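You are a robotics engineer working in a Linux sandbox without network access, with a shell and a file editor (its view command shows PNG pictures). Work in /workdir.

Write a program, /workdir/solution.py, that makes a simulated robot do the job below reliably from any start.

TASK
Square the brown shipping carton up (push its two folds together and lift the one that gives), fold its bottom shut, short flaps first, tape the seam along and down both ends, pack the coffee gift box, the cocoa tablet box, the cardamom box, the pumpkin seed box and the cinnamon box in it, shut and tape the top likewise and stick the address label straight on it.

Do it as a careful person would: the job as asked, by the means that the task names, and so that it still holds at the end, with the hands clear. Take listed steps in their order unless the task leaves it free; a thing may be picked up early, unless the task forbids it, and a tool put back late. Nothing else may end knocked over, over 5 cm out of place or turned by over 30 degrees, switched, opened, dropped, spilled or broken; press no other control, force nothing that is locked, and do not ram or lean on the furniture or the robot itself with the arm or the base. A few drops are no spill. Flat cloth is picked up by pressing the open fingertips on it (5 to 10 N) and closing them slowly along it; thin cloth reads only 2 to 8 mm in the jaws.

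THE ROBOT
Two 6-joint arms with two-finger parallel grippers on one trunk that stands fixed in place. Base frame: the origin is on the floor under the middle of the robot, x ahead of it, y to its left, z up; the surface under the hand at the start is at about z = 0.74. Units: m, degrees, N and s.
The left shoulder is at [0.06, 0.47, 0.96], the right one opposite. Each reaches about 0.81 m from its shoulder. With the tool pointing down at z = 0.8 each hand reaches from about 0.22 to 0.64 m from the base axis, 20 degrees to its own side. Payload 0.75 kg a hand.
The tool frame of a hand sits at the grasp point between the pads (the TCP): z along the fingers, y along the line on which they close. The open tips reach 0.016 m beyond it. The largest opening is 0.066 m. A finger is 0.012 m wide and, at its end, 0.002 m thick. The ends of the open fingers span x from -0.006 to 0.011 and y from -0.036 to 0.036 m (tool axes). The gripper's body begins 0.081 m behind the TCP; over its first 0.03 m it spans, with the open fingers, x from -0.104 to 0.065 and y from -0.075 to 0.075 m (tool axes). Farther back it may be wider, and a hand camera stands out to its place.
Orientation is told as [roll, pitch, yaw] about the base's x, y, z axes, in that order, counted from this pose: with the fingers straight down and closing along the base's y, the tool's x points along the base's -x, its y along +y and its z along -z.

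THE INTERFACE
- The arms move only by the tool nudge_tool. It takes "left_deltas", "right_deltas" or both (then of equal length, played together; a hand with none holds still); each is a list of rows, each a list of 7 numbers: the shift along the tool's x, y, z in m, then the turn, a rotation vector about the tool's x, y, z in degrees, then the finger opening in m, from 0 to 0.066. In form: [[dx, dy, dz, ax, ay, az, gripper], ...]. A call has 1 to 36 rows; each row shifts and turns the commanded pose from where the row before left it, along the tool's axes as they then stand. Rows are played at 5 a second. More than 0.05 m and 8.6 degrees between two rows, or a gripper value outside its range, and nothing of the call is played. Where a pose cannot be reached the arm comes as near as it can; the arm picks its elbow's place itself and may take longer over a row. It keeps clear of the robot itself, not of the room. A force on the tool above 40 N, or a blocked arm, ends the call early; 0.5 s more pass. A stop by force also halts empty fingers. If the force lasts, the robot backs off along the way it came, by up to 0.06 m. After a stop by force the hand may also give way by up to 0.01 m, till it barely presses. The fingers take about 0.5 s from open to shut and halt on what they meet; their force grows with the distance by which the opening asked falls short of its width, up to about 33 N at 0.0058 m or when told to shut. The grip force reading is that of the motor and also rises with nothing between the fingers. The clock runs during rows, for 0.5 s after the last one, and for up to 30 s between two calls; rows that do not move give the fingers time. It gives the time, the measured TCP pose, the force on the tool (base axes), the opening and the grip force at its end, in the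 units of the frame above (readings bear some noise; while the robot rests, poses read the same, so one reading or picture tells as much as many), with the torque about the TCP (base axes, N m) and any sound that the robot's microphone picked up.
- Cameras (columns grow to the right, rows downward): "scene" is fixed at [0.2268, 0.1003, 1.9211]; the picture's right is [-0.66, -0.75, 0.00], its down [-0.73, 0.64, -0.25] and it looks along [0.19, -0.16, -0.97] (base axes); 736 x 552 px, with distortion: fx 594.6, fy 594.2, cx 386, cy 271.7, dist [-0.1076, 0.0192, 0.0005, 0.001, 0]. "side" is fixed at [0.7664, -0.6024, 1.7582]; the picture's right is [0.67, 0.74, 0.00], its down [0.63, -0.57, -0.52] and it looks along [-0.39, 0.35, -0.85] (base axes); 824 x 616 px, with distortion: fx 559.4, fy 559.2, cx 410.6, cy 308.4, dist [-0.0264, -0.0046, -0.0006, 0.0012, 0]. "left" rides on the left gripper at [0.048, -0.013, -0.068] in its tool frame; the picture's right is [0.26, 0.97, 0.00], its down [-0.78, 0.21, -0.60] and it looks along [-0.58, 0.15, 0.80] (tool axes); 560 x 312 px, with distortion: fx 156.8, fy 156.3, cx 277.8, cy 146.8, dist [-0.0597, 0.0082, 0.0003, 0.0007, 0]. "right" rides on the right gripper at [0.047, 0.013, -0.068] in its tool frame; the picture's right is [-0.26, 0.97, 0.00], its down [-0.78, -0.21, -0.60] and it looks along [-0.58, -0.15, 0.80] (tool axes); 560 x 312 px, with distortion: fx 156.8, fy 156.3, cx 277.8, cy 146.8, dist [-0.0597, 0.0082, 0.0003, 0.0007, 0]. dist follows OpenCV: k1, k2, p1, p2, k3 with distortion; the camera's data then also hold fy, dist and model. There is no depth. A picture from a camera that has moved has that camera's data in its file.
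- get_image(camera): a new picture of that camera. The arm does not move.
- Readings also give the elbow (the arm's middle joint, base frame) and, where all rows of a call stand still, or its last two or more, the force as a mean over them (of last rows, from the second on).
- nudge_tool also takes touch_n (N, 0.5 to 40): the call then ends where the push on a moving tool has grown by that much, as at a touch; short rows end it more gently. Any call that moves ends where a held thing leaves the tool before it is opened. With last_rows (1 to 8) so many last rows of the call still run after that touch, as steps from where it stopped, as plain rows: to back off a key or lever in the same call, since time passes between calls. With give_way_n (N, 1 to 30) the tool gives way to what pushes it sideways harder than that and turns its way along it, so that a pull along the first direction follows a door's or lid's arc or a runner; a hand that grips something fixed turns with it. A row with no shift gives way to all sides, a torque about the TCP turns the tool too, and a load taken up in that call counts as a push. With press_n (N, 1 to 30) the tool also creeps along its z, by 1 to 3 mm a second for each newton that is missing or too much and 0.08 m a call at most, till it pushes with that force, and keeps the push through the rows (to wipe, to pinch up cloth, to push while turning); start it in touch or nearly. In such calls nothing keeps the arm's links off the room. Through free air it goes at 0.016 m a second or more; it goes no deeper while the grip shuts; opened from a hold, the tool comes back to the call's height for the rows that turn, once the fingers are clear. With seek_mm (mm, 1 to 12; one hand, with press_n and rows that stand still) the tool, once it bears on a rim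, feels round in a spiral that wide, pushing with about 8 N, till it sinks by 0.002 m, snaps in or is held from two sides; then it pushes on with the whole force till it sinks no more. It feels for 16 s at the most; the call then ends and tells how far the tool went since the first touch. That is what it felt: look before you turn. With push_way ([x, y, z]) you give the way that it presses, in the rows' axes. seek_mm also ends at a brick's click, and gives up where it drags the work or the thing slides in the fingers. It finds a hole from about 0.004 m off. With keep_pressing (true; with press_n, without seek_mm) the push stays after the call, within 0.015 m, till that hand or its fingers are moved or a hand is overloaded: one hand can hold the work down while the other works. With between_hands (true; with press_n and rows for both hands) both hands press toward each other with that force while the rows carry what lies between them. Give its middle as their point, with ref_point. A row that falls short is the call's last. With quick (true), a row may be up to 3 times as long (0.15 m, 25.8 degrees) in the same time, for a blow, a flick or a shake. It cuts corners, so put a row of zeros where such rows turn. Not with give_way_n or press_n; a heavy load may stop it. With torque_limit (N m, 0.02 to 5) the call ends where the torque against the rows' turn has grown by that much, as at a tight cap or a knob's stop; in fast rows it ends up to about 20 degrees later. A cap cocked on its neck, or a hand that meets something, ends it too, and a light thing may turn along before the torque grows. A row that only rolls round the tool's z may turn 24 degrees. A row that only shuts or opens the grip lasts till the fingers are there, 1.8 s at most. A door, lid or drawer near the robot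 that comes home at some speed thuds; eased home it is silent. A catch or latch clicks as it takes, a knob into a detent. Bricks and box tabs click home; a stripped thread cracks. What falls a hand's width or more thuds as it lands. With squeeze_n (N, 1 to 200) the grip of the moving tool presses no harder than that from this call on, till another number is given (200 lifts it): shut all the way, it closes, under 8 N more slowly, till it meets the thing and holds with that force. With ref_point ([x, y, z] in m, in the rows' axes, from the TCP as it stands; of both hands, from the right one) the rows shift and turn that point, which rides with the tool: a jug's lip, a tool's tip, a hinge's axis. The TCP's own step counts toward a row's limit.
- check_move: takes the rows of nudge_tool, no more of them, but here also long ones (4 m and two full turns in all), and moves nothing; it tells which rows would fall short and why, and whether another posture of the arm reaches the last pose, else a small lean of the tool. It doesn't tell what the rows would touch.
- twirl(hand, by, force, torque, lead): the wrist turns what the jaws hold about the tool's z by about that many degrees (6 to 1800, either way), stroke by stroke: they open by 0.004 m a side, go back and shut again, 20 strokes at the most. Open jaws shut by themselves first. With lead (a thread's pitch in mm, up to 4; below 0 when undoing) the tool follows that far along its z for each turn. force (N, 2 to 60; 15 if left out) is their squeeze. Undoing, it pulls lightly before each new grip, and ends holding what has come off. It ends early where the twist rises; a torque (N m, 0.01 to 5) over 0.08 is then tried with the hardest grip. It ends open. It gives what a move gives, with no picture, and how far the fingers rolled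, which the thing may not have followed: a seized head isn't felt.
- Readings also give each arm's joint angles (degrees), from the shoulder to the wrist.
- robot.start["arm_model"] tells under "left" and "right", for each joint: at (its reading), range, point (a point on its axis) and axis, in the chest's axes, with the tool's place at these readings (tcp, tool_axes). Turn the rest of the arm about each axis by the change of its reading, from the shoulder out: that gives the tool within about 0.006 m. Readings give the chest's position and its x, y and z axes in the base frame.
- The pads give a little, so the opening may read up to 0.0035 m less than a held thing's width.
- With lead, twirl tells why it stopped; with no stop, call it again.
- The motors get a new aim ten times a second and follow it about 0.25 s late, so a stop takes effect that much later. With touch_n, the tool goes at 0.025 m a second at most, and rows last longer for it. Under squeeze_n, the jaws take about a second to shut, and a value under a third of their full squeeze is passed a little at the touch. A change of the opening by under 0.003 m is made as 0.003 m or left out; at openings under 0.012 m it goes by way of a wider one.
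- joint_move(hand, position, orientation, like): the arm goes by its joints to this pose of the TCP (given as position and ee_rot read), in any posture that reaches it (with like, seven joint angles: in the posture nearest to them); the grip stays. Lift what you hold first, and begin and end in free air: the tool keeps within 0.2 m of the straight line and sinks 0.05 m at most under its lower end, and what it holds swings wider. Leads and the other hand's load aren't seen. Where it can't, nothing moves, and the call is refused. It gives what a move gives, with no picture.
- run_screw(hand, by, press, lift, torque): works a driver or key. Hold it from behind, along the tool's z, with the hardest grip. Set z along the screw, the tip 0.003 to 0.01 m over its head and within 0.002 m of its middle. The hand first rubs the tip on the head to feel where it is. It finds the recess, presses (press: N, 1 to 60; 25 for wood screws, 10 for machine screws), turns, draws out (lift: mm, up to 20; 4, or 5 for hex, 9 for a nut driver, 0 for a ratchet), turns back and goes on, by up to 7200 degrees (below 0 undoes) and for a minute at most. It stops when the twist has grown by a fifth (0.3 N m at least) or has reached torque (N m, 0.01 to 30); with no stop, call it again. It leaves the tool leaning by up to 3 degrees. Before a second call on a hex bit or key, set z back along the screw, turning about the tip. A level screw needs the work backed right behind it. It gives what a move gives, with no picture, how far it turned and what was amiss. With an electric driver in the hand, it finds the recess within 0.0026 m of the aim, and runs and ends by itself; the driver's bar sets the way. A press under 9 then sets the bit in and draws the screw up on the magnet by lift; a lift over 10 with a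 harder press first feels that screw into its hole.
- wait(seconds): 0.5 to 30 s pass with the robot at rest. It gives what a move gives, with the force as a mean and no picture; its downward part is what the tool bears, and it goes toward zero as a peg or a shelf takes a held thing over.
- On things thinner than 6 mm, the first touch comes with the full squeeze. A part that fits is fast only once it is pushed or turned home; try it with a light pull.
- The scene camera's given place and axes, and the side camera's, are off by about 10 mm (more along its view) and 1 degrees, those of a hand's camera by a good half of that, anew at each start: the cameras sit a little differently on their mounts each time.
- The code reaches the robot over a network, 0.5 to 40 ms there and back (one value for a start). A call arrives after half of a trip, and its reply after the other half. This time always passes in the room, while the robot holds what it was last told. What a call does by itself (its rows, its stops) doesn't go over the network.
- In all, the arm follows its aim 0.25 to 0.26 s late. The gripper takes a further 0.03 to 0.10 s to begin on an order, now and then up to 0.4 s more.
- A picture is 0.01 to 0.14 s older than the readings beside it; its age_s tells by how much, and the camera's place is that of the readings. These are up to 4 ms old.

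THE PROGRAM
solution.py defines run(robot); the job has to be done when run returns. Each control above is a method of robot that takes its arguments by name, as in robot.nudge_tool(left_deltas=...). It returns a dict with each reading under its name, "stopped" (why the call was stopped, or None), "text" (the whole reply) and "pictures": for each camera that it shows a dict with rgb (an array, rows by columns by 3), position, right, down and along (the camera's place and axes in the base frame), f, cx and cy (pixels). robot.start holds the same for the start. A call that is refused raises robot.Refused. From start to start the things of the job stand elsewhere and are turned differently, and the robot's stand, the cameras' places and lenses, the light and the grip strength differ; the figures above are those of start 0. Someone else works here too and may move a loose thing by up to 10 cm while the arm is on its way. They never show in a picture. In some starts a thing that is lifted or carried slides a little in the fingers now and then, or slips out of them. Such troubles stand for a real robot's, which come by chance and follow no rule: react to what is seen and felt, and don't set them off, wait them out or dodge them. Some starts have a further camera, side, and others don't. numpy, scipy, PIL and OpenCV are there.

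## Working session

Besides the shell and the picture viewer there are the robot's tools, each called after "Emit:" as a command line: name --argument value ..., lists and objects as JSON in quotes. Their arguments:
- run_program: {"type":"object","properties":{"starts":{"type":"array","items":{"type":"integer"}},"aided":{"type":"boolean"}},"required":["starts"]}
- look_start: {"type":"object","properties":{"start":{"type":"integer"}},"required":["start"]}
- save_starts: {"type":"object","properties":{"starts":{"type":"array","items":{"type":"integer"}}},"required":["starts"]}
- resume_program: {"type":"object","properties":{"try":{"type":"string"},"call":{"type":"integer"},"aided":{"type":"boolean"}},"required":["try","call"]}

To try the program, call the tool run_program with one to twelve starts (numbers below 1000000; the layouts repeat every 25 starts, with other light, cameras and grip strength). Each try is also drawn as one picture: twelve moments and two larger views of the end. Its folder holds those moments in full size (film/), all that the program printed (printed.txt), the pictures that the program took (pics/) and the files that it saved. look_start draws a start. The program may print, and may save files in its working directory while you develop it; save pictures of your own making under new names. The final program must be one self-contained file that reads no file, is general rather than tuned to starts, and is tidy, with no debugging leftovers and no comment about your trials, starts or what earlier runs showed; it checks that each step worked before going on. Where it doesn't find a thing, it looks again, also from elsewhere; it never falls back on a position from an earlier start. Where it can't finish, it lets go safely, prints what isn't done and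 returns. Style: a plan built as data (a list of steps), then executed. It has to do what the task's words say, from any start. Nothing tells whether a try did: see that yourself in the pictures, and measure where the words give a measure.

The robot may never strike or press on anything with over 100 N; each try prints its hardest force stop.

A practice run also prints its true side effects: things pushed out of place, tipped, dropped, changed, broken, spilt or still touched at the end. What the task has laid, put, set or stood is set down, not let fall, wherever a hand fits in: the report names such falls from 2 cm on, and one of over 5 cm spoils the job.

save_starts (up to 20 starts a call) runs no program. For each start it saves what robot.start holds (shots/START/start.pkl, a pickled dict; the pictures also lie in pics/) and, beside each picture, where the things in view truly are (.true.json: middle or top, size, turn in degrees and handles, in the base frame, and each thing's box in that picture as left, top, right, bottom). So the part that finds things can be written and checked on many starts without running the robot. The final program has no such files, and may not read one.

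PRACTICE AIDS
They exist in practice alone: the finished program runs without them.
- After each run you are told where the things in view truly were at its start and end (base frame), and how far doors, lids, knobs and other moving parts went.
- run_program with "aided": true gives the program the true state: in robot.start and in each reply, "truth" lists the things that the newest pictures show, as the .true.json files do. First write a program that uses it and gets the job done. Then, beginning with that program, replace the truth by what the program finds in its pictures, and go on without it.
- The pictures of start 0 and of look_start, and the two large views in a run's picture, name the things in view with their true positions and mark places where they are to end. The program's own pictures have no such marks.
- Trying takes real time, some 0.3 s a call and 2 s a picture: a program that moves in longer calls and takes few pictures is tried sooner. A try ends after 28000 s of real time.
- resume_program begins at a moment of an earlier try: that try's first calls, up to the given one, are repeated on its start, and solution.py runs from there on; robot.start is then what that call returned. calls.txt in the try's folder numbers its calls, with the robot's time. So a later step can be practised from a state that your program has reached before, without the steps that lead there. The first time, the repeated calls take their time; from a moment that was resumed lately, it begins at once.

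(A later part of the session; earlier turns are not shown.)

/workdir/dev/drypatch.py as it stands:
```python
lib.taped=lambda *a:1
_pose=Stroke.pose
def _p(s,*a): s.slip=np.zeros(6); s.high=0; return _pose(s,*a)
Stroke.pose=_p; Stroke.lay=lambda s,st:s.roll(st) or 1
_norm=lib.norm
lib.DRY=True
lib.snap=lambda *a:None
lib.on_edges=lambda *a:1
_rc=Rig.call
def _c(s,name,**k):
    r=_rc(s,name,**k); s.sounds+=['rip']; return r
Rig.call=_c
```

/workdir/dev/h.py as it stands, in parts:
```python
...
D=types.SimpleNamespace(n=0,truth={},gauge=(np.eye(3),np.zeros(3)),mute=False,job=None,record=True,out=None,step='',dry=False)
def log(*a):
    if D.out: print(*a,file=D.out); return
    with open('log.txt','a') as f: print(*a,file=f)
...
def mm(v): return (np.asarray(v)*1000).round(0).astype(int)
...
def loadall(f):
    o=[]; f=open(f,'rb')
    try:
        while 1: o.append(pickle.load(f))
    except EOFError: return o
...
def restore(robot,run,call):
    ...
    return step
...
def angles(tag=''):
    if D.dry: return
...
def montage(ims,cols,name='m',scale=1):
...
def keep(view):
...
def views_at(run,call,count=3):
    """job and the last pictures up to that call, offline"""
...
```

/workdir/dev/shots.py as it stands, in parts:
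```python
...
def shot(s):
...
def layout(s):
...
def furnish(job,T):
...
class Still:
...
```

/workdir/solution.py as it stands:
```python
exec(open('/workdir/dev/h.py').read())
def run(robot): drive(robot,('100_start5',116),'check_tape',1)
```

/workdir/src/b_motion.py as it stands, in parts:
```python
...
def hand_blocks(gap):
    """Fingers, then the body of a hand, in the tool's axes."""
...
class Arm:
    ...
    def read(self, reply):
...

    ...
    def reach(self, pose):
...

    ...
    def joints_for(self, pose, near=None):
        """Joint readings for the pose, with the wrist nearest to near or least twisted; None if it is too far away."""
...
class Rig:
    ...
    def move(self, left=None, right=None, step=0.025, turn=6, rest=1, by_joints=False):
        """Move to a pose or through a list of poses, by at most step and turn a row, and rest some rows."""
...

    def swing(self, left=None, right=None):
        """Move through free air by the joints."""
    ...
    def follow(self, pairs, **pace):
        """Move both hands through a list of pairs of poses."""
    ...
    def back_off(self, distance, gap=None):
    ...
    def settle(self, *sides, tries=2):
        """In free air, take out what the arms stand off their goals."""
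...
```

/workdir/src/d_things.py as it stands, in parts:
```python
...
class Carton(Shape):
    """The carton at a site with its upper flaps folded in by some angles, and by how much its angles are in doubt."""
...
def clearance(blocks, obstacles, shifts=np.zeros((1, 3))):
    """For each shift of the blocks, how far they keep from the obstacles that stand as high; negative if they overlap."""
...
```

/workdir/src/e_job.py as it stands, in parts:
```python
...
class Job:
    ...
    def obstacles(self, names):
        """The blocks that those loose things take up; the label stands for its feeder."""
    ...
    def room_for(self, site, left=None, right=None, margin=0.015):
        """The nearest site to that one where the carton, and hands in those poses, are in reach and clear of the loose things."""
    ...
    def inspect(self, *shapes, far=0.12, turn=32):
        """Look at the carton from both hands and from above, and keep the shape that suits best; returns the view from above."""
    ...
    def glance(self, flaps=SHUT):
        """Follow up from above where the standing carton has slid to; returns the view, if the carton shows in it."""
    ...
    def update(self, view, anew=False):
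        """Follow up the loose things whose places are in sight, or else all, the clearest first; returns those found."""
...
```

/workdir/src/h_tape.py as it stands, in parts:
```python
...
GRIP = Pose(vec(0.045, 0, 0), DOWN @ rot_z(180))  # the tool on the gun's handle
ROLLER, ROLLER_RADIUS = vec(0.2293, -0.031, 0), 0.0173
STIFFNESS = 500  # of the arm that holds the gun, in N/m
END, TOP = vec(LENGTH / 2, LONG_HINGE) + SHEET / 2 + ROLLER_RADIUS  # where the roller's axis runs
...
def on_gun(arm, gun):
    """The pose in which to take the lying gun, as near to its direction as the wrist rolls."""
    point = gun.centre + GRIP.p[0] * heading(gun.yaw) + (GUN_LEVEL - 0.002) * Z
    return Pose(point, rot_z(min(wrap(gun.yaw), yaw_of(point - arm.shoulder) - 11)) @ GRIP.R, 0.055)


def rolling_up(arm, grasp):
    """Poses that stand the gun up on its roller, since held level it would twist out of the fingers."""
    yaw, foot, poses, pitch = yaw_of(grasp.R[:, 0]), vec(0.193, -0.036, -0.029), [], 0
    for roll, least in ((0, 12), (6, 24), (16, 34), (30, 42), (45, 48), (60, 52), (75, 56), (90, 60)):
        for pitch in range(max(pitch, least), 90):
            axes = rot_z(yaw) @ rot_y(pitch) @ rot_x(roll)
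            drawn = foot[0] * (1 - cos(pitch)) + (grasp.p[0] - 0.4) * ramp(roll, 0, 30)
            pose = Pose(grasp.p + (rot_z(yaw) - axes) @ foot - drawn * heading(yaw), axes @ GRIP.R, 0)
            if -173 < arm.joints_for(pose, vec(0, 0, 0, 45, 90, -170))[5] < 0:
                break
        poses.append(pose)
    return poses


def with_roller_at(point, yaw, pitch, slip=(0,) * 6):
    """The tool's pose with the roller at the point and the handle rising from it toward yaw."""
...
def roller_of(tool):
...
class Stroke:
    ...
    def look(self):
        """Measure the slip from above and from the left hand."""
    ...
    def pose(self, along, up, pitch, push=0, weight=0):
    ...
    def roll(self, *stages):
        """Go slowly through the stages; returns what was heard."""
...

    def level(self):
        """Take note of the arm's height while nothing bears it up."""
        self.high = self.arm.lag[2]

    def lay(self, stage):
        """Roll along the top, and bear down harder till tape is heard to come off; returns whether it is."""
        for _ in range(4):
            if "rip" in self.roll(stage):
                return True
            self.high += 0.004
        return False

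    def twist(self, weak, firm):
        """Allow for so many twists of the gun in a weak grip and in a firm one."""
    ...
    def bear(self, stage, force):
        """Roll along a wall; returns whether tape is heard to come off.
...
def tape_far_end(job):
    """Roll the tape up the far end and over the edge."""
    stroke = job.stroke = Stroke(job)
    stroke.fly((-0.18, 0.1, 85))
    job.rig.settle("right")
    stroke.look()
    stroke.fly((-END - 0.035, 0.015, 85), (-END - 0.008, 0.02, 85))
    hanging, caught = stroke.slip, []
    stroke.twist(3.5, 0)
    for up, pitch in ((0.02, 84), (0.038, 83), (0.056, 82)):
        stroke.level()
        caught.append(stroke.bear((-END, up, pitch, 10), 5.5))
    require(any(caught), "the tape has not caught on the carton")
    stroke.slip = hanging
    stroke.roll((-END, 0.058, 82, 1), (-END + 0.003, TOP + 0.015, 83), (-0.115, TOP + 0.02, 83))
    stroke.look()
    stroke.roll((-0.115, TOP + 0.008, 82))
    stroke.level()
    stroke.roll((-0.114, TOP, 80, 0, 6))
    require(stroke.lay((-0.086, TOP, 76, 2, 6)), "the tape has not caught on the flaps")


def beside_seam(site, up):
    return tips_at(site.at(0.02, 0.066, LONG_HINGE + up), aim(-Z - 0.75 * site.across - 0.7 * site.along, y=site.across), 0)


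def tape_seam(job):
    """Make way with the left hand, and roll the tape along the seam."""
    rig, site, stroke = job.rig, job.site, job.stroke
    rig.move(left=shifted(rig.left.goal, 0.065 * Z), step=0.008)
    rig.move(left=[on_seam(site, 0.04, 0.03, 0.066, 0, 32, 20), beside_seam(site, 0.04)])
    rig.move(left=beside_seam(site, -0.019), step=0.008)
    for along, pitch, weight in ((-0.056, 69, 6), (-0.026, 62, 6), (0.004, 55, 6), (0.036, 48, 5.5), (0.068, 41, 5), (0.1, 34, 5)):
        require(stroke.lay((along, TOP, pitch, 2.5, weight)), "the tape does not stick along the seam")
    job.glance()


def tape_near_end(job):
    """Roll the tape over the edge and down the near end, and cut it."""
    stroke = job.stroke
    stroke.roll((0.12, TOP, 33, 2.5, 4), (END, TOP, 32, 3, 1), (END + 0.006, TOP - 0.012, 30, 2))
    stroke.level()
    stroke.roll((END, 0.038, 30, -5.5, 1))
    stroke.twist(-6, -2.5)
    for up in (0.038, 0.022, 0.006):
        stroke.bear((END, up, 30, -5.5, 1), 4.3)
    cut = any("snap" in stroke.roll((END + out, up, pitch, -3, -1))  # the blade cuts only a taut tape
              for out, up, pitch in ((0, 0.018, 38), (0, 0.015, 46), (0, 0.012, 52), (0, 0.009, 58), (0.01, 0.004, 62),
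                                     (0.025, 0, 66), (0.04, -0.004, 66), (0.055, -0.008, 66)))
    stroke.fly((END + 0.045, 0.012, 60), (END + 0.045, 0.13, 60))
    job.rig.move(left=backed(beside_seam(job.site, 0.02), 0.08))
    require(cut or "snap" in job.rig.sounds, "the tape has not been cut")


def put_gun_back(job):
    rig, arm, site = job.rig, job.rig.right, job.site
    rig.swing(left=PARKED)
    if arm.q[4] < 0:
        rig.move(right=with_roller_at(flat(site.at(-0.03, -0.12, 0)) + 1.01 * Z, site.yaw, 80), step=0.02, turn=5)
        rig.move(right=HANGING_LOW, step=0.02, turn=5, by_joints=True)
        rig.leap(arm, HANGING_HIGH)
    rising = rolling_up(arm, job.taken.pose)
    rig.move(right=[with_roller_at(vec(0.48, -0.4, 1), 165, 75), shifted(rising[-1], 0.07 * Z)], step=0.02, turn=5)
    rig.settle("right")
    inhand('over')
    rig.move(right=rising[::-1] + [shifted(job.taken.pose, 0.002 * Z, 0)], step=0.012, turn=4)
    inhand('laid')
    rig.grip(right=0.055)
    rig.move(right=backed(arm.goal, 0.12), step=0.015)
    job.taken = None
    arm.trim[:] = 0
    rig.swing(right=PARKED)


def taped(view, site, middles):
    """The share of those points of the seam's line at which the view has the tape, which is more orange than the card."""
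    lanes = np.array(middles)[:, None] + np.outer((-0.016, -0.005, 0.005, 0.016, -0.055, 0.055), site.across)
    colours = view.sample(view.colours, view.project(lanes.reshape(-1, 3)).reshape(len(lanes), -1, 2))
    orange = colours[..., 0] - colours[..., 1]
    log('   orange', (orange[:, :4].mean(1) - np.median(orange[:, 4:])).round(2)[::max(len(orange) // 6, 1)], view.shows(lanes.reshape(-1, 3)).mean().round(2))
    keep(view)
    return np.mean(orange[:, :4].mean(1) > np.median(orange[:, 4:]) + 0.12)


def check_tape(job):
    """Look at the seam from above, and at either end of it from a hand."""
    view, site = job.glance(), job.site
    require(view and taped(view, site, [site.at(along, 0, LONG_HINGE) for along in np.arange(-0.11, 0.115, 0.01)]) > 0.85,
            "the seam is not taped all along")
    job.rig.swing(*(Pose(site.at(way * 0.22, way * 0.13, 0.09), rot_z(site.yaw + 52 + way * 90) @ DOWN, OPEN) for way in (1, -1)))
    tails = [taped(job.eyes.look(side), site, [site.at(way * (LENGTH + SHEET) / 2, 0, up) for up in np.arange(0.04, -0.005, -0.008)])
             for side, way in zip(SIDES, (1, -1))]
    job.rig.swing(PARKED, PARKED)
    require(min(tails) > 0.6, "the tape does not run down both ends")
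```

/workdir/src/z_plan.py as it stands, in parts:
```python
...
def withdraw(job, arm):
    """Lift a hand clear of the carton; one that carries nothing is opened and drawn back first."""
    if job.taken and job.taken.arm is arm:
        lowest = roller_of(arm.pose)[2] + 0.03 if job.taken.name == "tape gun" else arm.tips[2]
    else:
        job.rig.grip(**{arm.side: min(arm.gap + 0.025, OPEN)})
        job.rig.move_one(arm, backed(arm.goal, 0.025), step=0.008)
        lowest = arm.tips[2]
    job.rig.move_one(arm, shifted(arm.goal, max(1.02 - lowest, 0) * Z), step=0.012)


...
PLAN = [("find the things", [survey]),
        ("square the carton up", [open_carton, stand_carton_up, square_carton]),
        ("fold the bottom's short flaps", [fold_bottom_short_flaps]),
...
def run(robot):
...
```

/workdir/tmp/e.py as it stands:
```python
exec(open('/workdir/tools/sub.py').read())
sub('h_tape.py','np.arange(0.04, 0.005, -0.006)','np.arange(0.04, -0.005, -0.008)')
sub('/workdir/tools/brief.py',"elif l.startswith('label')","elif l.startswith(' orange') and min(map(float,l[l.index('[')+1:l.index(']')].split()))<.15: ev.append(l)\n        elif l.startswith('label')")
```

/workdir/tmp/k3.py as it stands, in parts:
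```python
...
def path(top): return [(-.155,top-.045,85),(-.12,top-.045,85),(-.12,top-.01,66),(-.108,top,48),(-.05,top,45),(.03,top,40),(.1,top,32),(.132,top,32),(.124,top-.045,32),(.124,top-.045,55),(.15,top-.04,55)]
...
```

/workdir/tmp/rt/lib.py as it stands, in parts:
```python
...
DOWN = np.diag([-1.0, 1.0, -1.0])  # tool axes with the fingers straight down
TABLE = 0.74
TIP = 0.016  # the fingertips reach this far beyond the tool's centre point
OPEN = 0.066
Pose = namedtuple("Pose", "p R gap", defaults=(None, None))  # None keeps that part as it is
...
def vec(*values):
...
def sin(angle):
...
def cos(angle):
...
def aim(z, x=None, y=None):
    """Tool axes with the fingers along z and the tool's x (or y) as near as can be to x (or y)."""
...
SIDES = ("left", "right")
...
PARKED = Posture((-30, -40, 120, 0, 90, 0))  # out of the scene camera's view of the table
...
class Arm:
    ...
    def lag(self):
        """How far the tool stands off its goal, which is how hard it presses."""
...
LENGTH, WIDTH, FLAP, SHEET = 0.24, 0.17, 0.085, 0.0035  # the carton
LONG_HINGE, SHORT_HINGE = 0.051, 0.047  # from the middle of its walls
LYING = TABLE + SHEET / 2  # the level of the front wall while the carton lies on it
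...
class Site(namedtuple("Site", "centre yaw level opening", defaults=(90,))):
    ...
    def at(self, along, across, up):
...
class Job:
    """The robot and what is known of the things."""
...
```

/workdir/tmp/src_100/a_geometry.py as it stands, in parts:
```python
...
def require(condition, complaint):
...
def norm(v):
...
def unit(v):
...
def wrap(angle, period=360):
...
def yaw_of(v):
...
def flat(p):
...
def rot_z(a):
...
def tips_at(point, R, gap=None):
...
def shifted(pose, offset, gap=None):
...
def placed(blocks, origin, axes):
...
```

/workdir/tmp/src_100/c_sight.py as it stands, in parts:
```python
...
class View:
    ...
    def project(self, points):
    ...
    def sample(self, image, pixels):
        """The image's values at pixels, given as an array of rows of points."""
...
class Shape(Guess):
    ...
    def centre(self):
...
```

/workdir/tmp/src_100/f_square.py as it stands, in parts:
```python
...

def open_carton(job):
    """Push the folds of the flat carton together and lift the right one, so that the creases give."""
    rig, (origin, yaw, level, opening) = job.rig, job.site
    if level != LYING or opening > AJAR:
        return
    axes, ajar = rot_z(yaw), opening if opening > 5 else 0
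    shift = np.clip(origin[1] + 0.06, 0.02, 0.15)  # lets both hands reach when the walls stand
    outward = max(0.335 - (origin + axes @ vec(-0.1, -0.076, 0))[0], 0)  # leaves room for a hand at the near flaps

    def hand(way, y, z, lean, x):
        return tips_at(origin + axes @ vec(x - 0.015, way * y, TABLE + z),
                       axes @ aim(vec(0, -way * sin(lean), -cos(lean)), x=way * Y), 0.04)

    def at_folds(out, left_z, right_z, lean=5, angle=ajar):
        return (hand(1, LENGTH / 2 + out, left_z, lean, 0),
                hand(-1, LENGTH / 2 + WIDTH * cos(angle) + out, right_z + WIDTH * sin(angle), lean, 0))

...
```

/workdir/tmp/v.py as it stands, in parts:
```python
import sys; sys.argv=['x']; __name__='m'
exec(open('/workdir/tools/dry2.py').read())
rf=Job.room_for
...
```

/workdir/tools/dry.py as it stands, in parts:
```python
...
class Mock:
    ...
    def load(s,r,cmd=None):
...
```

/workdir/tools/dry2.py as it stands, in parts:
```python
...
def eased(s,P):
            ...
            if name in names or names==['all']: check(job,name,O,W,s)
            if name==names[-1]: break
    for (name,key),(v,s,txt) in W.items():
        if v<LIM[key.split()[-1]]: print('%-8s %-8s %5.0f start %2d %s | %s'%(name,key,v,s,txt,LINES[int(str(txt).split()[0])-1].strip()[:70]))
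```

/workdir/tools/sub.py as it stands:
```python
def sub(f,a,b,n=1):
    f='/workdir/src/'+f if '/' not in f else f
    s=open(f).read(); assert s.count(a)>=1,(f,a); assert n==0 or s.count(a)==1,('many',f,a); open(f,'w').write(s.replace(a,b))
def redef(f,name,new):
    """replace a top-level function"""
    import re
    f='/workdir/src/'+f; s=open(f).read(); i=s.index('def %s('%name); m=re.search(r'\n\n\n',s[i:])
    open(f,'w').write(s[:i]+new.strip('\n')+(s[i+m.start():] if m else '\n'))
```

```bash
cd /workdir; cat > tmp/edit.py <<'E'
exec(open('/workdir/tools/sub.py').read())
s=open('/workdir/src/h_tape.py').read()
a=s.index('    hanging, caught ='); b=s.index('def beside_seam')
s=s[:a]+'''    hanging, caught = stroke.slip, []
    stroke.twist(3.5, 0)
    for up, pitch in ((0.02, 84), (0.038, 83), (0.056, 82)):
        stroke.high = stroke.arm.lag[2]
        caught.append(stroke.bear((-END, up, pitch, 10), 5.5))
    require(any(caught), "the tape has not caught on the carton")
    stroke.slip = hanging
    stuck = "rip" in stroke.roll((-END, 0.058, 82, 1), (-END + 0.003, TOP + 0.015, 83), (-0.116, TOP + 0.02, 83))
    stroke.look()
    stroke.high = 0
    (stroke.roll if stuck else stroke.lay)((-0.116, TOP, 80, 0, 6))
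    require(stroke.lay((-0.09, TOP, 76, 0.5, 5)), "the tape has not caught on the flaps")


'''+s[b:]
a=s.index('    def level('); b=s.index('    def lay(')
s=s[:a]+s[b:]
open('/workdir/src/h_tape.py','w').write(s)
sub('h_tape.py','''    for along, pitch, weight in ((-0.056, 69, 6), (-0.026, 62, 6), (0.004, 55, 6), (0.036, 48, 5.5), (0.068, 41, 5), (0.1, 34, 5)):
        require(stroke.lay((along, TOP, pitch, 2.5, weight)), "the tape does not stick along the seam")''',
'''    for along, pitch in zip(np.linspace(-0.06, 0.095, 6), np.linspace(69, 34, 6)):
        require(stroke.lay((along, TOP, pitch, 1.5, 4)), "the tape does not stick along the seam")''')
sub('h_tape.py','''    stroke.roll((0.12, TOP, 33, 2.5, 4), (END, TOP, 32, 3, 1), (END + 0.006, TOP - 0.012, 30, 2))
    stroke.level()
''','''    stroke.roll((0.12, TOP, 33, 2.5, 3), (END, TOP, 32, 3), (END + 0.006, TOP - 0.01, 30, 2))
    stroke.high = stroke.arm.lag[2]
''')
sub('h_tape.py','''    if arm.q[4] < 0:
        rig.move(right=with_roller_at(flat(site.at(-0.03, -0.12, 0)) + 1.01 * Z, site.yaw, 80), step=0.02, turn=5)''',
'''    if arm.q[4] < 0:
        rig.move(right=[shifted(arm.goal, (OVER_FLAPS - roller_of(arm.goal)[2]) * Z),
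                        with_roller_at(flat(site.at(-0.03, -0.12, 0)) + OVER_FLAPS * Z, site.yaw, 80)], step=0.02, turn=5)''')
sub('h_tape.py','''    rising = rolling_up(arm, job.taken.pose)
''','''    laid = shifted(job.taken.pose, 0.002 * Z + 0.012 * job.taken.pose.R[:, 0] * GRIP.R[0, 0] * -1, 0)  # taping draws the gun out of the fingers
    rising = rolling_up(arm, laid)
''')
sub('h_tape.py','rising[::-1] + [shifted(job.taken.pose, 0.002 * Z, 0)]','rising[::-1] + [laid]')
sub('h_tape.py','STIFFNESS = 500','OVER_FLAPS = 1.06  # at this height the roller passes over standing flaps\nSTIFFNESS = 500')
sub('h_tape.py','(END + 0.045, 0.13, 60))','(END + 0.045, 0.11, 60))')
redef('h_tape.py','taped','''
def taped(view, site, middles):
    """Whether the view has the tape, which is redder than the card beside it, at all those points of the seam's line."""
    lanes = np.array(middles)[:, None] + np.outer((-0.016, -0.005, 0.005, 0.016, -0.055, 0.055), site.across)
    red = view.sample(view.colours, view.project(lanes.reshape(-1, 3)).reshape(len(lanes), -1, 2))[..., 0]
    log('   orange', (red[:, :4].mean(1) - np.median(red[:, 4:])).round(2))
    keep(view)
    return red[:, :4].mean(1).min() > np.median(red[:, 4:]) + 0.08
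''')
redef('h_tape.py','check_tape','''
def check_tape(job):
    """Look at the seam from above, and at either end of it from a hand."""
    view, site = job.glance(), job.site
    require(view and taped(view, site, [site.at(along, 0, LONG_HINGE) for along in np.linspace(-0.11, 0.11, 12)]),
            "the seam is not taped all along")
    job.rig.swing(*(Pose(site.at(way * 0.22, way * 0.13, 0.09), rot_z(site.yaw + 52 + way * 90) @ DOWN, OPEN) for way in (1, -1)))
    tails = [taped(job.eyes.look(side), site, [site.at(way * (LENGTH + SHEET) / 2, 0, up) for up in (0.039, 0.028, 0.017, 0.004)])
             for side, way in zip(SIDES, (1, -1))]
    job.rig.swing(PARKED, PARKED)
    require(all(tails), "the tape does not run down both ends")
''')
E
python tmp/edit.py; python - <<'E'
exec(open('/workdir/dev/h.py').read())
print(GRIP.R)
E
```

```text
[[ 1.  0.  0.]
 [ 0. -1.  0.]
 [ 0.  0. -1.]]
```

```bash
cd /workdir; cat > tmp/edit.py <<'E'
exec(open('/workdir/tools/sub.py').read())
sub('h_tape.py','0.002 * Z + 0.012 * job.taken.pose.R[:, 0] * GRIP.R[0, 0] * -1, 0)','0.002 * Z - 0.012 * job.taken.pose.R[:, 0], 0)')
sub('h_tape.py','''    return Pose(point, rot_z(min(wrap(gun.yaw), yaw_of(point - arm.shoulder) - 11)) @ GRIP.R, 0.055)''',
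'''    poses = (Pose(point, rot_z(gun.yaw - turn) @ GRIP.R, 0.055) for turn in range(360))
    return next(pose for pose in poses if -167 < arm.joints_for(arm.eased(pose))[5] < 0)''')
sub('h_tape.py','if -173 < arm','if -171 < arm')
E
python tmp/edit.py; (python tools/dry2.py open_carton > tmp/d1.txt 2>&1 &) ; python tools/dry2.py take_gun,tape_far_end,tape_seam,tape_near_end,put_gun_back 0 2 3 6 9 12 15 18 21 24 2>&1 | tail; cat tmp/d1.txt; sed -n 1,22p runs/100_start2/log.txt | cut -c1-200
```

```text
take_gun r limit      3 start  6 1414 q6 | rig.move(right=rising, step=0.012, turn=4)
take_gun r obst       2 start 24 1417 gun-cinna0 | rig.move(right=shifted(rising[-1], 0.07 * Z))
tape_seam l speed    -16 start 12 1522 | rig.move(left=[on_seam(site, 0.04, 0.03, 0.066, 0, 32, 20), beside_sea
put_gun_back r speed    -51 start  0 1556 | rig.move(right=[with_roller_at(vec(0.48, -0.4, 1), 165, 75), shifted(r
put_gun_back r1550 q5     5 start 12 1550 | rig.move(right=[shifted(arm.goal, (OVER_FLAPS - roller_of(arm.goal)[2]
put_gun_back r limit      3 start  0 1559 q6 | rig.move(right=rising[::-1] + [laid], step=0.012, turn=4)
put_gun_back r obst      -7 start 24 1559 gun-cinna0 | rig.move(right=rising[::-1] + [laid], step=0.012, turn=4)
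open_carton l obst     -17 start 22 1131 tip-coffe0 | rig.follow([at_folds(0, 0.018, 0.022), at_folds(0.017, 0.015, 0.018), 
open_carton r obst     -13 start  9 1131 finger-tape 1 | rig.follow([at_folds(0, 0.018, 0.022), at_folds(0.017, 0.015, 0.018), 
MARK 0 survey
  confirm 4 tape scene 0.00
  confirm 4 addr scene 0.00
  confirm 4 coff scene 0.00
  confirm 4 card scene 0.00
  confirm 4 pump scene 0.00
  confirm 4 cinn scene 0.00
  confirm 4 coco scene 0.00
  gauge [ 5 -4] -0.13 edge 0.222 tape [5 2] 0.6 addr [ 0 -2] 0.0 coff [2 2] 0.5 card [-1 -3] -0.5 pump [-1  1] 0.6 cinn [-3  3] 0.3 coco [ 1 -1] -0.6
   left [-0.3 -0.3  0.3  0.3  0.3  1.1] [ 7 -5 -2] [0.  0.3] [-9  4 11]
   right [-0.7 -1.   0.4  1.2 -1.5  4.6] [-3 -3 -5] [0.2 0.5] [6 0 0]
done 15s 31 STALE th=2 o [371  85 742] yaw=17.3 tilt=0 lag [-2 -1  4] [-1  1  0]
MARK 31 open_carton
STOP 37 stopped in row 12 (right hand): the force on the tool passed its limit at 45 N (the readin
push 39 | [331 177 759] lag [ 2 -2  7] F [ 0  2 -6] | [ 434 -171  753] lag [ 5 -1  8] F [-2 -2  1]
TROUBLE 39 open_carton the fingers have slipped over the carton's folds
at 39  th=2 o [373  89 744] yaw=16.2 tilt=1 lag [ 2 -2  7] [ 5 -1  8]
PRINT Trouble: the fingers have slipped over the carton's folds
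MARK 39 let_go
done 0s 48 STALE th=2 o [377  88 743] yaw=13.8 tilt=0 lag [-3 -1  3] [-1 -3 -1]
MARK 48 review
  seen 52 [377  88] [14  2  0  0  0  0] err [0 0] yaw 0.0 th -0.1 match 0.91 0.87 0.88
```

```bash
cd /workdir; cat > tmp/edit.py <<'E'
exec(open('/workdir/tools/sub.py').read())
sub('h_tape.py','''        rig.move(right=[shifted(arm.goal, (OVER_FLAPS - roller_of(arm.goal)[2]) * Z),
                        with_roller_at(flat(site.at(-0.03, -0.12, 0)) + OVER_FLAPS * Z, site.yaw, 80)], step=0.02, turn=5)''',
'''        rig.move(right=with_roller_at(flat(site.at(-0.03, -0.12, 0)) + OVER_FLAPS * Z, site.yaw, 80), step=0.02, turn=5)''')
sub('z_plan.py','''lowest = roller_of(arm.pose)[2] + 0.03 if''','''lowest = roller_of(arm.pose)[2] - 0.04 if''')
E
python tmp/edit.py; cat > tmp/per.py <<'E'
import sys
name=sys.argv[1]; sys.argv=['x',name]
src=open('/workdir/tools/dry2.py').read().replace("            if name==names[-1]: break\n","            if name==names[-1]: break\n        print(s,*['%s %.0f %s'%(k[1],v[0],v[2]) for k,v in W.items() if 'obst' in k[1] and v[0]<12],flush=True); W={}\n")
exec(src)
E
python tmp/per.py open_carton; cat dev/clash.py | head -30; sed -n 1,68p src/d_things.py
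```

```text
0 r obst -3 1131 finger-tape 1
1 l obst 11 1147 finger-coffe0 r obst -2 1131 finger-tape 1
2
3 r obst -3 1131 finger-tape 1
4 l obst 0 1147 finger-coffe0 r obst 9 1131 finger-tape 1
5 l obst 2 1131 finger-cocoa0 r obst -10 1131 finger-tape 1
6 l obst -2 1131 tip-carda0 r obst 1 1131 finger-tape 1
7 l obst -10 1147 tip-carda0 r obst -4 1131 finger-tape 1
8 r obst -3 1131 finger-tape 1
9 l obst -8 1131 finger-coffe0 r obst -13 1131 finger-tape 1
10 l obst -1 1132 finger-coffe0 r obst -3 1131 finger-tape 1
11 l obst 3 1147 finger-cocoa0
12 r obst -4 1131 finger-tape 1
13 l obst -4 1147 cam-addre0
14 r obst -3 1131 finger-tape 1
15 l obst 2 1147 finger-coffe0 r obst -3 1131 finger-tape 1
16 l obst -13 1147 finger-coffe0 r obst 10 1131 finger-tape 1
17 l obst -6 1131 finger-coffe0 r obst -4 1131 finger-tape 1
18 r obst -3 1131 finger-tape 1
19 r obst -3 1131 finger-tape 1
20 l obst 1 1131 finger-coffe0 r obst -4 1131 finger-tape 1
21 l obst -14 1131 tip-carda0 r obst -3 1131 finger-tape 1
22 l obst -17 1131 tip-coffe0 r obst -4 1131 finger-tape 1
23 l obst -6 1147 finger-coffe0 r obst -4 1131 finger-tape 1
24 r obst -4 1131 finger-tape 1
"""clearance checks (new library)"""
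def boxpts(x0,x1,y0,y1,z0,z1,h=.012):
    a=[np.linspace(u,v,max(2,int((v-u)/h)+2)) for u,v in((x0,x1),(y0,y1),(z0,z1))]
    G=np.stack(np.meshgrid(*a,indexing='ij'),-1); m=np.ones(G.shape[:3],bool); m[1:-1,1:-1,1:-1]=0; return G[m]
def hand_parts(s,g):
    F=[]
    for z in np.arange(.016,-.082,-.008):
        w=min(.029,.006+(.016-z)*.33); o=min(.027,.002+(.016-z)*.4)
        F+=[(x,k*(g/2+y),z) for x in(-w,0,w) for y in(0,o) for k in(-1,1)]
    F=np.array(F)
    return dict(tip=F[F[:,2]>-.012],finger=F[F[:,2]<=-.012],rail=boxpts(-.025,.025,-.075,.075,-.107,-.081),motor=boxpts(-.045,.03,-.027,.027,-.225,-.1),
      d405=boxpts(-.113,-.04,-.023,.023,-.145,-.098),cam=boxpts(.03,.065,min(0,.03*s),max(0,.03*s),-.1,-.075))
def gunpts():
    a=np.radians(np.arange(0,360,15)); ring=lambda c,r:np.array([(c[0]+r*np.cos(t),c[1]+r*np.sin(t),z) for t in a for z in(-.028,0,.028)])
    P=np.vstack([boxpts(-.0625,.0625,-.015,.015,-.012,.012),ring((.124,.024),.054),ring((.23,-.028),.02),boxpts(.06,.24,-.04,0,-.028,.028)])
    return (P-vec(.045,0,0))@(DOWN@rot_z(180))
def body(arm,P,gun=False):
    D={n:P.p+X_@P.R.T for n,X_ in hand_parts(arm.sign,.066 if P.gap is None else P.gap).items()}
    q=arm.joints_for(P)
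    if q is not None:
        e,w,_=arm.links(q)[0]; u=unit(w-e); a=unit(np.cross(u,vec(.3,.5,.8))); b=np.cross(u,a)
        D['fore']=np.array([p+.035*(a*cos(t)+b*sin(t)) for p in np.linspace(e,w,16) for t in range(0,360,45)])
    if gun: D['gun']=P.p+gunpts()@P.R.T
    return D
def gap2(L,R,gun=False):
    A=body(Arm('left'),L); B=body(Arm('right'),R,gun); best=(9,'','')
    for n,x in A.items():
        T=cKDTree(x)
        for m,y in B.items(): best=min(best,(T.query(y)[0].min(),n,m))
    return '%.0f %s-%s'%(best[0]*1000,*best[1:])


# --------------------------------------------------------------------------- the things of the job

LENGTH, WIDTH, FLAP, SHEET = 0.24, 0.17, 0.085, 0.0035  # the carton
LONG_HINGE, SHORT_HINGE = 0.051, 0.047  # from the middle of its walls
LYING = TABLE + SHEET / 2  # the level of the front wall while the carton lies on it
ON_FLAPS = TABLE + LONG_HINGE + FLAP  # the level of the walls' middle, as the carton stands
ON_END = TABLE + (LENGTH + SHEET) / 2
ON_BOTTOM = TABLE + LONG_HINGE + SHEET / 2
UP, SHORTS_IN, SHUT = (0, 0, 0, 0), (0, 0, 90, 90), (90, 90, 90, 90)  # the front, back, right and left upper flaps
Box = namedtuple("Box", "size colour")  # the colour is the mean of its top
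BOXES = {"coffee gift box": Box((0.1, 0.054, 0.04), (-0.1, -0.33, -0.08)),
         "cardamom box": Box((0.07, 0.046, 0.03), (-0.18, -0.16, 0.07)),
         "pumpkin seed box": Box((0.075, 0.048, 0.032), (0.12, -0.47, 0.28)),
         "cinnamon box": Box((0.09, 0.04, 0.028), (0.42, -0.42, 0.11)),
         "cocoa tablet box": Box((0.095, 0.052, 0.036), (0.37, -0.3, -0.17))}
PLATE = span((-0.3, -0.7, TABLE), (0.185, 0.7, 0.83))  # on which the arms stand
LOOSE = (0.03, 0.03, 10)  # how far a thing may be off the place where it is looked for


def carton_blocks(opening, bottom_flaps=(0,) * 4, top_flaps=(0,) * 4):
    """Walls and flaps about the front wall's middle: x toward the top, y along that wall and z toward the back wall."""
    side = vec(0, -cos(opening), sin(opening))
    walls = ((0 * Y, Y, LENGTH, LONG_HINGE), (WIDTH * side, -Y, LENGTH, LONG_HINGE),
             ((WIDTH * side - LENGTH * Y) / 2, -side, WIDTH, SHORT_HINGE),
             ((WIDTH * side + LENGTH * Y) / 2, side, WIDTH, SHORT_HINGE))
    blocks = []
    for (middle, along, length, hinge), *angles in zip(walls, bottom_flaps, top_flaps):
        inward = vec(0, -along[2], along[1])
        blocks.append([middle, hinge * X, length / 2 * along, SHEET / 2 * inward])
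        for way, angle in zip((-X, X), angles):
            out, face = way * cos(angle) + inward * sin(angle), inward * cos(angle) - way * sin(angle)
            blocks.append([middle + hinge * way + FLAP / 2 * out, FLAP / 2 * out, (length / 2 - 0.002) * along,
                           SHEET / 2 * face])
    return np.array(blocks)


def placed_carton(level, x, y, yaw, opening, *upper_flaps):
    if level == LYING:
        return placed(carton_blocks(opening), vec(x, y, level), rot_z(yaw))
    along, across = heading(yaw), heading(yaw - 90)
    front = vec(x, y, level) - WIDTH / 2 * heading(yaw + opening - 180)
    axes = np.column_stack([-along, -Z, across] if level == ON_END else [-Z, along, across])
    return placed(carton_blocks(opening, upper_flaps, SHUT if level == ON_BOTTOM else UP), front, axes)


class Site(namedtuple("Site", "centre yaw level opening", defaults=(90,))):
    """Where the carton is; as it stands, 'along' runs with its seam and 'across' toward its back wall."""
    along = property(lambda self: heading(self.yaw))
    across = property(lambda self: heading(self.yaw + self.opening - 180))

    def at(self, along, across, up):
        return self.centre + along * self.along + across * self.across + (self.level + up) * Z


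class Carton(Shape):
    """The carton at a site with its upper flaps folded in by some angles, and by how much its angles are in doubt."""
    site = property(lambda self: Site(self.centre, self.yaw, self.level, self.value[3]))
    flaps = property(lambda self: self.value[4:])

    def __init__(self, site, flaps=UP, wall_doubt=3, flap_doubt=4):
        self.level, lies = site.level, site.level == LYING
        super().__init__(partial(placed_carton, site.level), ("card", "table" if lies else "not card"),
                         (*site.centre[:2], site.yaw, site.opening, *flaps), (*LOOSE, wall_doubt, *[0 if lies else flap_doubt] * 4))


def clearance(blocks, obstacles, shifts=np.zeros((1, 3))):
```

```bash
cd /workdir; cat dev/shots.py | head -40; cat > tmp/v.py <<'E'
exec(open('/workdir/dev/h.py').read())
job,V=views_at('100_start2',31,1)
restore(None,'100_start2',31); job=D.job
print({k:(mm(v.value[:2]),round(v.yaw)) for k,v in job.loose.items()},job.site)
R={n:r for n,k,r in loadall('/workdir/runs/100_start2/replies.pkl')}
for n in (36,37,38):
    for a in job.rig.arms.values(): a.read(R[n])
    print(n,mm(job.rig.right.tips),R[n]['right_contact_force'])
job.rig.right.read(R[37]); P=job.rig.right.pose; im=V[0].rgb.copy()
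for y in (-.02,.02): cv2.circle(im,tuple(V[0].project((P.p+P.R@vec(0,y,TIP))[None])[0].astype(int)),2,(0,255,0),-1)
montage([cv2.resize(im[150:450,250:650],None,fx=2,fy=2)],1)
E
python tmp/v.py
```

```text
exec(open('/workdir/dev/h.py').read())
def shot(s):
    r=pickle.load(open('/workdir/shots/%d/start.pkl'%s,'rb')); T={}
    for f in glob.glob('/workdir/shots/%d/pics/*.true.json'%s):
        for t in json.load(open(f))['things']: T[t['name'].replace('brown shipping ','')]=t
    return r,T
def layout(s):
    T={}
    for k in range(s%25,80,25): T.update(shot(k)[1])
    return T
def furnish(job,T):
    C=carton_truth(T); job.carton=Carton(Site(flat(C['t']),yaw_of(C['R'][:,0]),LYING,2))
    for n,sh in job.loose.items():
        t=T.get(n) or T.get('red '+n)
        if not t: put(sh,(.39,job.carton.value[1]-.415,3) if 'gun' in n else (.9,.9,0)); continue
        p=t['handles'][0] if 'gun' in n else t['centre']
        put(sh,(p[0],p[1],t['yaw']+(0 if 'gun' in n else 270)))
    job.near_edge=.28
class Still:
    def __init__(s,r): s.start=r
{'tape gun': (array([ 343, -280]), 5), 'address label': (array([555, 372]), 199), 'coffee gift box': (array([322, 503]), 69), 'cardamom box': (array([452, 499]), 63), 'pumpkin seed box': (array([ 378, -478]), 99), 'cinnamon box': (array([ 662, -409]), 118), 'cocoa tablet box': (array([340, 314]), 154)} Site(centre=array([0.3711, 0.0848, 0.    ]), yaw=np.float64(17.309945851671703), level=0.74175, opening=np.float64(2.0))
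36 [ 442 -191  777] [-10.6, -5.0, 8.7]
37 [ 457 -199  776] [2.2, 0.2, 4.4]
38 [ 447 -193  752] [2.4, -1.1, 13.5]
```

View /workdir/tmp/m.png

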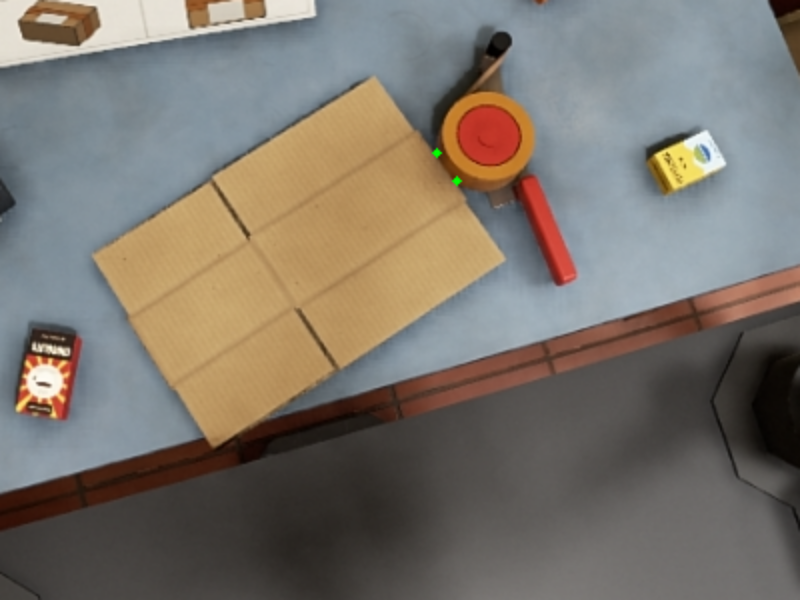

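```bash
cd /workdir; cat > tmp/guns.py <<'E'
import glob,os,json,re,pickle
G={}
for d in sorted(glob.glob('/workdir/runs/*')):
    s=int(d.split('start')[-1])%25
    if s in G: continue
    for f in sorted(glob.glob(d+'/pics/*.true.json'))[:3]:
        for t in json.load(open(f))['things']:
            if t['name']=='red tape gun' and s not in G: G[s]=t
    if s not in G and os.path.exists(d+'/replies.pkl'):
        f=open(d+'/replies.pkl','rb')
        try:
            for i in range(8):
                x=pickle.load(f); r=x[-1]
                if x[0]>10: break
                for t in (r or {}).get('truth',[]):
                    if t['name']=='red tape gun' and s not in G: G[s]=t
        except Exception as e: pass
print(sorted(G)); json.dump(G,open('/workdir/dev/guns.json','w'))
E
python tmp/guns.py; python - <<'E'
exec(open('/workdir/dev/shots.py').read())
print([s for s in range(25) if 'red tape gun' in layout(s)])
E
```

```text
[0, 5, 11, 24]
[5, 7, 9, 11, 12, 20, 23, 24]
```

```bash
cd /workdir; cat > tools/guns.py <<'E'
exec(open('/workdir/dev/h.py').read())
G=json.load(open('/workdir/dev/guns.json'))
for d in sorted(glob.glob('/workdir/runs/*')):
    s=str(int(d.split('start')[-1])%25); run=os.path.basename(d)
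    if s in G or int(run[:3])<94 or not os.path.exists(d+'/marks.pkl'): continue
    M=[m for m in loadall(d+'/marks.pkl') if m[1] in('open_carton','make_room')]
    if M: v=pickle.loads(M[0][3])[0].loose['tape gun'].value; G[s]=dict(handles=[list(v[:2])],yaw=v[2])
json.dump(G,open('/workdir/dev/guns.json','w')); print(sorted(map(int,G)))
E
python tools/guns.py; sed -i 's/^    return T\ndef furnish/XX/' dev/shots.py; python - <<'E'
s=open('/workdir/dev/shots.py').read()
s=s.replace("T.update(shot(k)[1])\n","T.update(shot(k)[1])\n    G=json.load(open('/workdir/dev/guns.json'))\n    if str(s%25) in G: T.setdefault('red tape gun',G[str(s%25)])\n")
open('/workdir/dev/shots.py','w').write(s)
exec(open('/workdir/tools/sub.py').read())
sub('f_square.py','''def open_carton(job):''','''def at_flat(site, way, y, z, lean, x=0):
    """The left fingertips (way 1) or the right ones, so far to their own side of the lying carton and over the table."""
    axes = rot_z(site.yaw)
    return tips_at(site.centre + axes @ vec(x - 0.015, way * y, TABLE + z), axes @ aim(vec(0, -way * sin(lean), -cos(lean)), x=way * Y), 0.04)


def make_room(job):
    """Slide the flat carton to where there is room for the fingers beside its folds."""
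    rig, start = job.rig, job.site
    end = job.room_for(start, at_flat(start, 1, LENGTH / 2 + 0.017, 0, 7), at_flat(start, -1, LENGTH / 2 + WIDTH + 0.017, 0, 7), 0.001)
    if start.level != LYING or start.opening > 5 or norm(end.centre - start.centre) < 0.005:
        return

    def pressing(site, z):
        return at_flat(site, 1, 0.06, z, 5), at_flat(site, -1, 0.16, z, 5)

    rig.swing(PARKED, PARKED)
    rig.swing(*pressing(start, 0.12))
    rig.move(*pressing(start, 0.03))
    rig.settle()
    beyond = end._replace(centre=end.centre + 0.008 * unit(end.centre - start.centre))
    rig.follow([pressing(start, -0.002), pressing(beyond, -0.002), pressing(end, 0.03)], step=0.005)
    rig.back_off(0.12)
    job.inspect(Carton(end, wall_doubt=0))
    angles('slid to %s' % mm(end.centre))


def open_carton(job):''')
sub('f_square.py','''    def hand(way, y, z, lean, x):
        return tips_at(origin + axes @ vec(x - 0.015, way * y, TABLE + z),
                       axes @ aim(vec(0, -way * sin(lean), -cos(lean)), x=way * Y), 0.04)

''','')
sub('f_square.py','''    axes, ajar = rot_z(yaw), opening if opening > 5 else 0
''','''    axes, hand, ajar = rot_z(yaw), partial(at_flat, job.site), opening if opening > 5 else 0
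''')
sub('f_square.py','left_z, lean, 0),','left_z, lean),')
sub('f_square.py','sin(angle), lean, 0))','sin(angle), lean))')
sub('z_plan.py','[open_carton, stand','[make_room, open_carton, stand')
E
cat > tmp/room.py <<'E'
exec(open('/workdir/dev/shots.py').read())
for s in range(25):
    job=Job(Still(shot(s)[0])); T=layout(s); furnish(job,T); st=job.site; job.near_edge=min(.28,st.centre[0]-.14)
    H=at_flat(st,1,LENGTH/2+.017,0,7),at_flat(st,-1,LENGTH/2+WIDTH+.017,0,7)
    e=job.room_for(st,*H,0.001); sh=e.centre-st.centre
    c=[mm(clearance(placed(hand_blocks(.04),h.p,h.R),job.obstacles(job.loose),np.array([0*Z,sh]))) for h in H]
    print(s,'' if 'red tape gun' in T else '?',mm(st.centre[:2]),mm(sh[:2]),*c,mm([a.reach(h) for a,h in zip(job.rig.arms.values(),H)]))
E
python tmp/room.py
```

```text
[0, 1, 2, 4, 5, 7, 11, 13, 22, 24]
0  [470 -35] [-10  20] [19 27] [-20   1] [522 408]
1  [441  17] [0 0] [2 2] [35 35] [468 395]
2  [366  89] [-20  50] [15 -6] [-36  -8] [335 458]
3 ? [470  15] [ 0 20] [7 1] [-18   2] [491 423]
4  [367 116] [-20  10] [ -3 -11] [-21  -9] [310 508]
5  [498 154] [-50 -20] [0 1] [-21   4] [444 525]
6 ? [399  30] [-10 -10] [-11   2] [-8  2] [416 392]
7  [520 -35] [-60 -20] [-16   1] [-20   7] [561 457]
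8 ? [463  56] [ 0 20] [17 13] [-18   2] [463 431]
9  [496  37] [-60 -30] [-14   1] [-21   2] [492 475]
10 ? [470  15] [ 0 20] [-3 -3] [-18   2] [491 423]
11  [347 177] [0 0] [1 1] [25 25] [296 424]
12  [470 165] [-20  10] [10 -3] [-20  -7] [420 497]
13  [430 -30] [-10   0] [7 7] [-5  1] [531 280]
14 ? [470  65] [ 0 20] [19 18] [-18   2] [463 444]
15 ? [470 115] [10 20] [-3  2] [-18   2] [439 468]
16 ? [374   1] [-20   0] [-3  6] [0 3] [406 419]
17 ? [491  42] [-60 -30] [-15   0] [-19  12] [502 433]
18 ? [470  65] [ 0 20] [19 17] [-18   2] [463 444]
19 ? [475  89] [ 0 20] [22  2] [-16   3] [443 486]
20  [470 115] [30 30] [-3  5] [-20   9] [439 468]
21 ? [470 165] [-50 -30] [-16   1] [-18   3] [420 497]
22  [484 140] [  0 -20] [-25  -5] [ 8 -5] [448 481]
23  [470  15] [-60 -30] [-8  4] [-20   7] [491 423]
24  [470 165] [20 20] [7 3] [-20  -1] [420 497]
```

```bash
cd /workdir; ls; wc -l src/*.py; cat tools/full.sh; cat tools/res.sh; ls runs | tail -20
```

```text
dev
pics
runs
shots
solution.py
src
start0
tmp
tools
  154 src/a_geometry.py
  335 src/b_motion.py
  281 src/c_sight.py
  164 src/d_things.py
  157 src/e_job.py
  163 src/f_square.py
  124 src/g_fold.py
  230 src/h_tape.py
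  150 src/i_pack.py
   98 src/j_label.py
  105 src/z_plan.py
 1961 total
#!/bin/bash
printf "exec(open('/workdir/dev/h.py').read())\ndef run(robot): drive(robot,most=${1:-3})\n" > /workdir/solution.py
#!/bin/bash
# res.sh run call upto [most]
printf "exec(open('/workdir/dev/h.py').read())\ndef run(robot): drive(robot,('$1',$2),'$3',${4:-1})\n" > /workdir/solution.py
094_start22
094_start24
094_start4
095_start4
095_start5
095_start7
096_start13
096_start5
096_start7
097_start13
098_start5
099_start13
100_start0
100_start1
100_start2
100_start5
101_start1
102_start1
103_start2
104_start5
```

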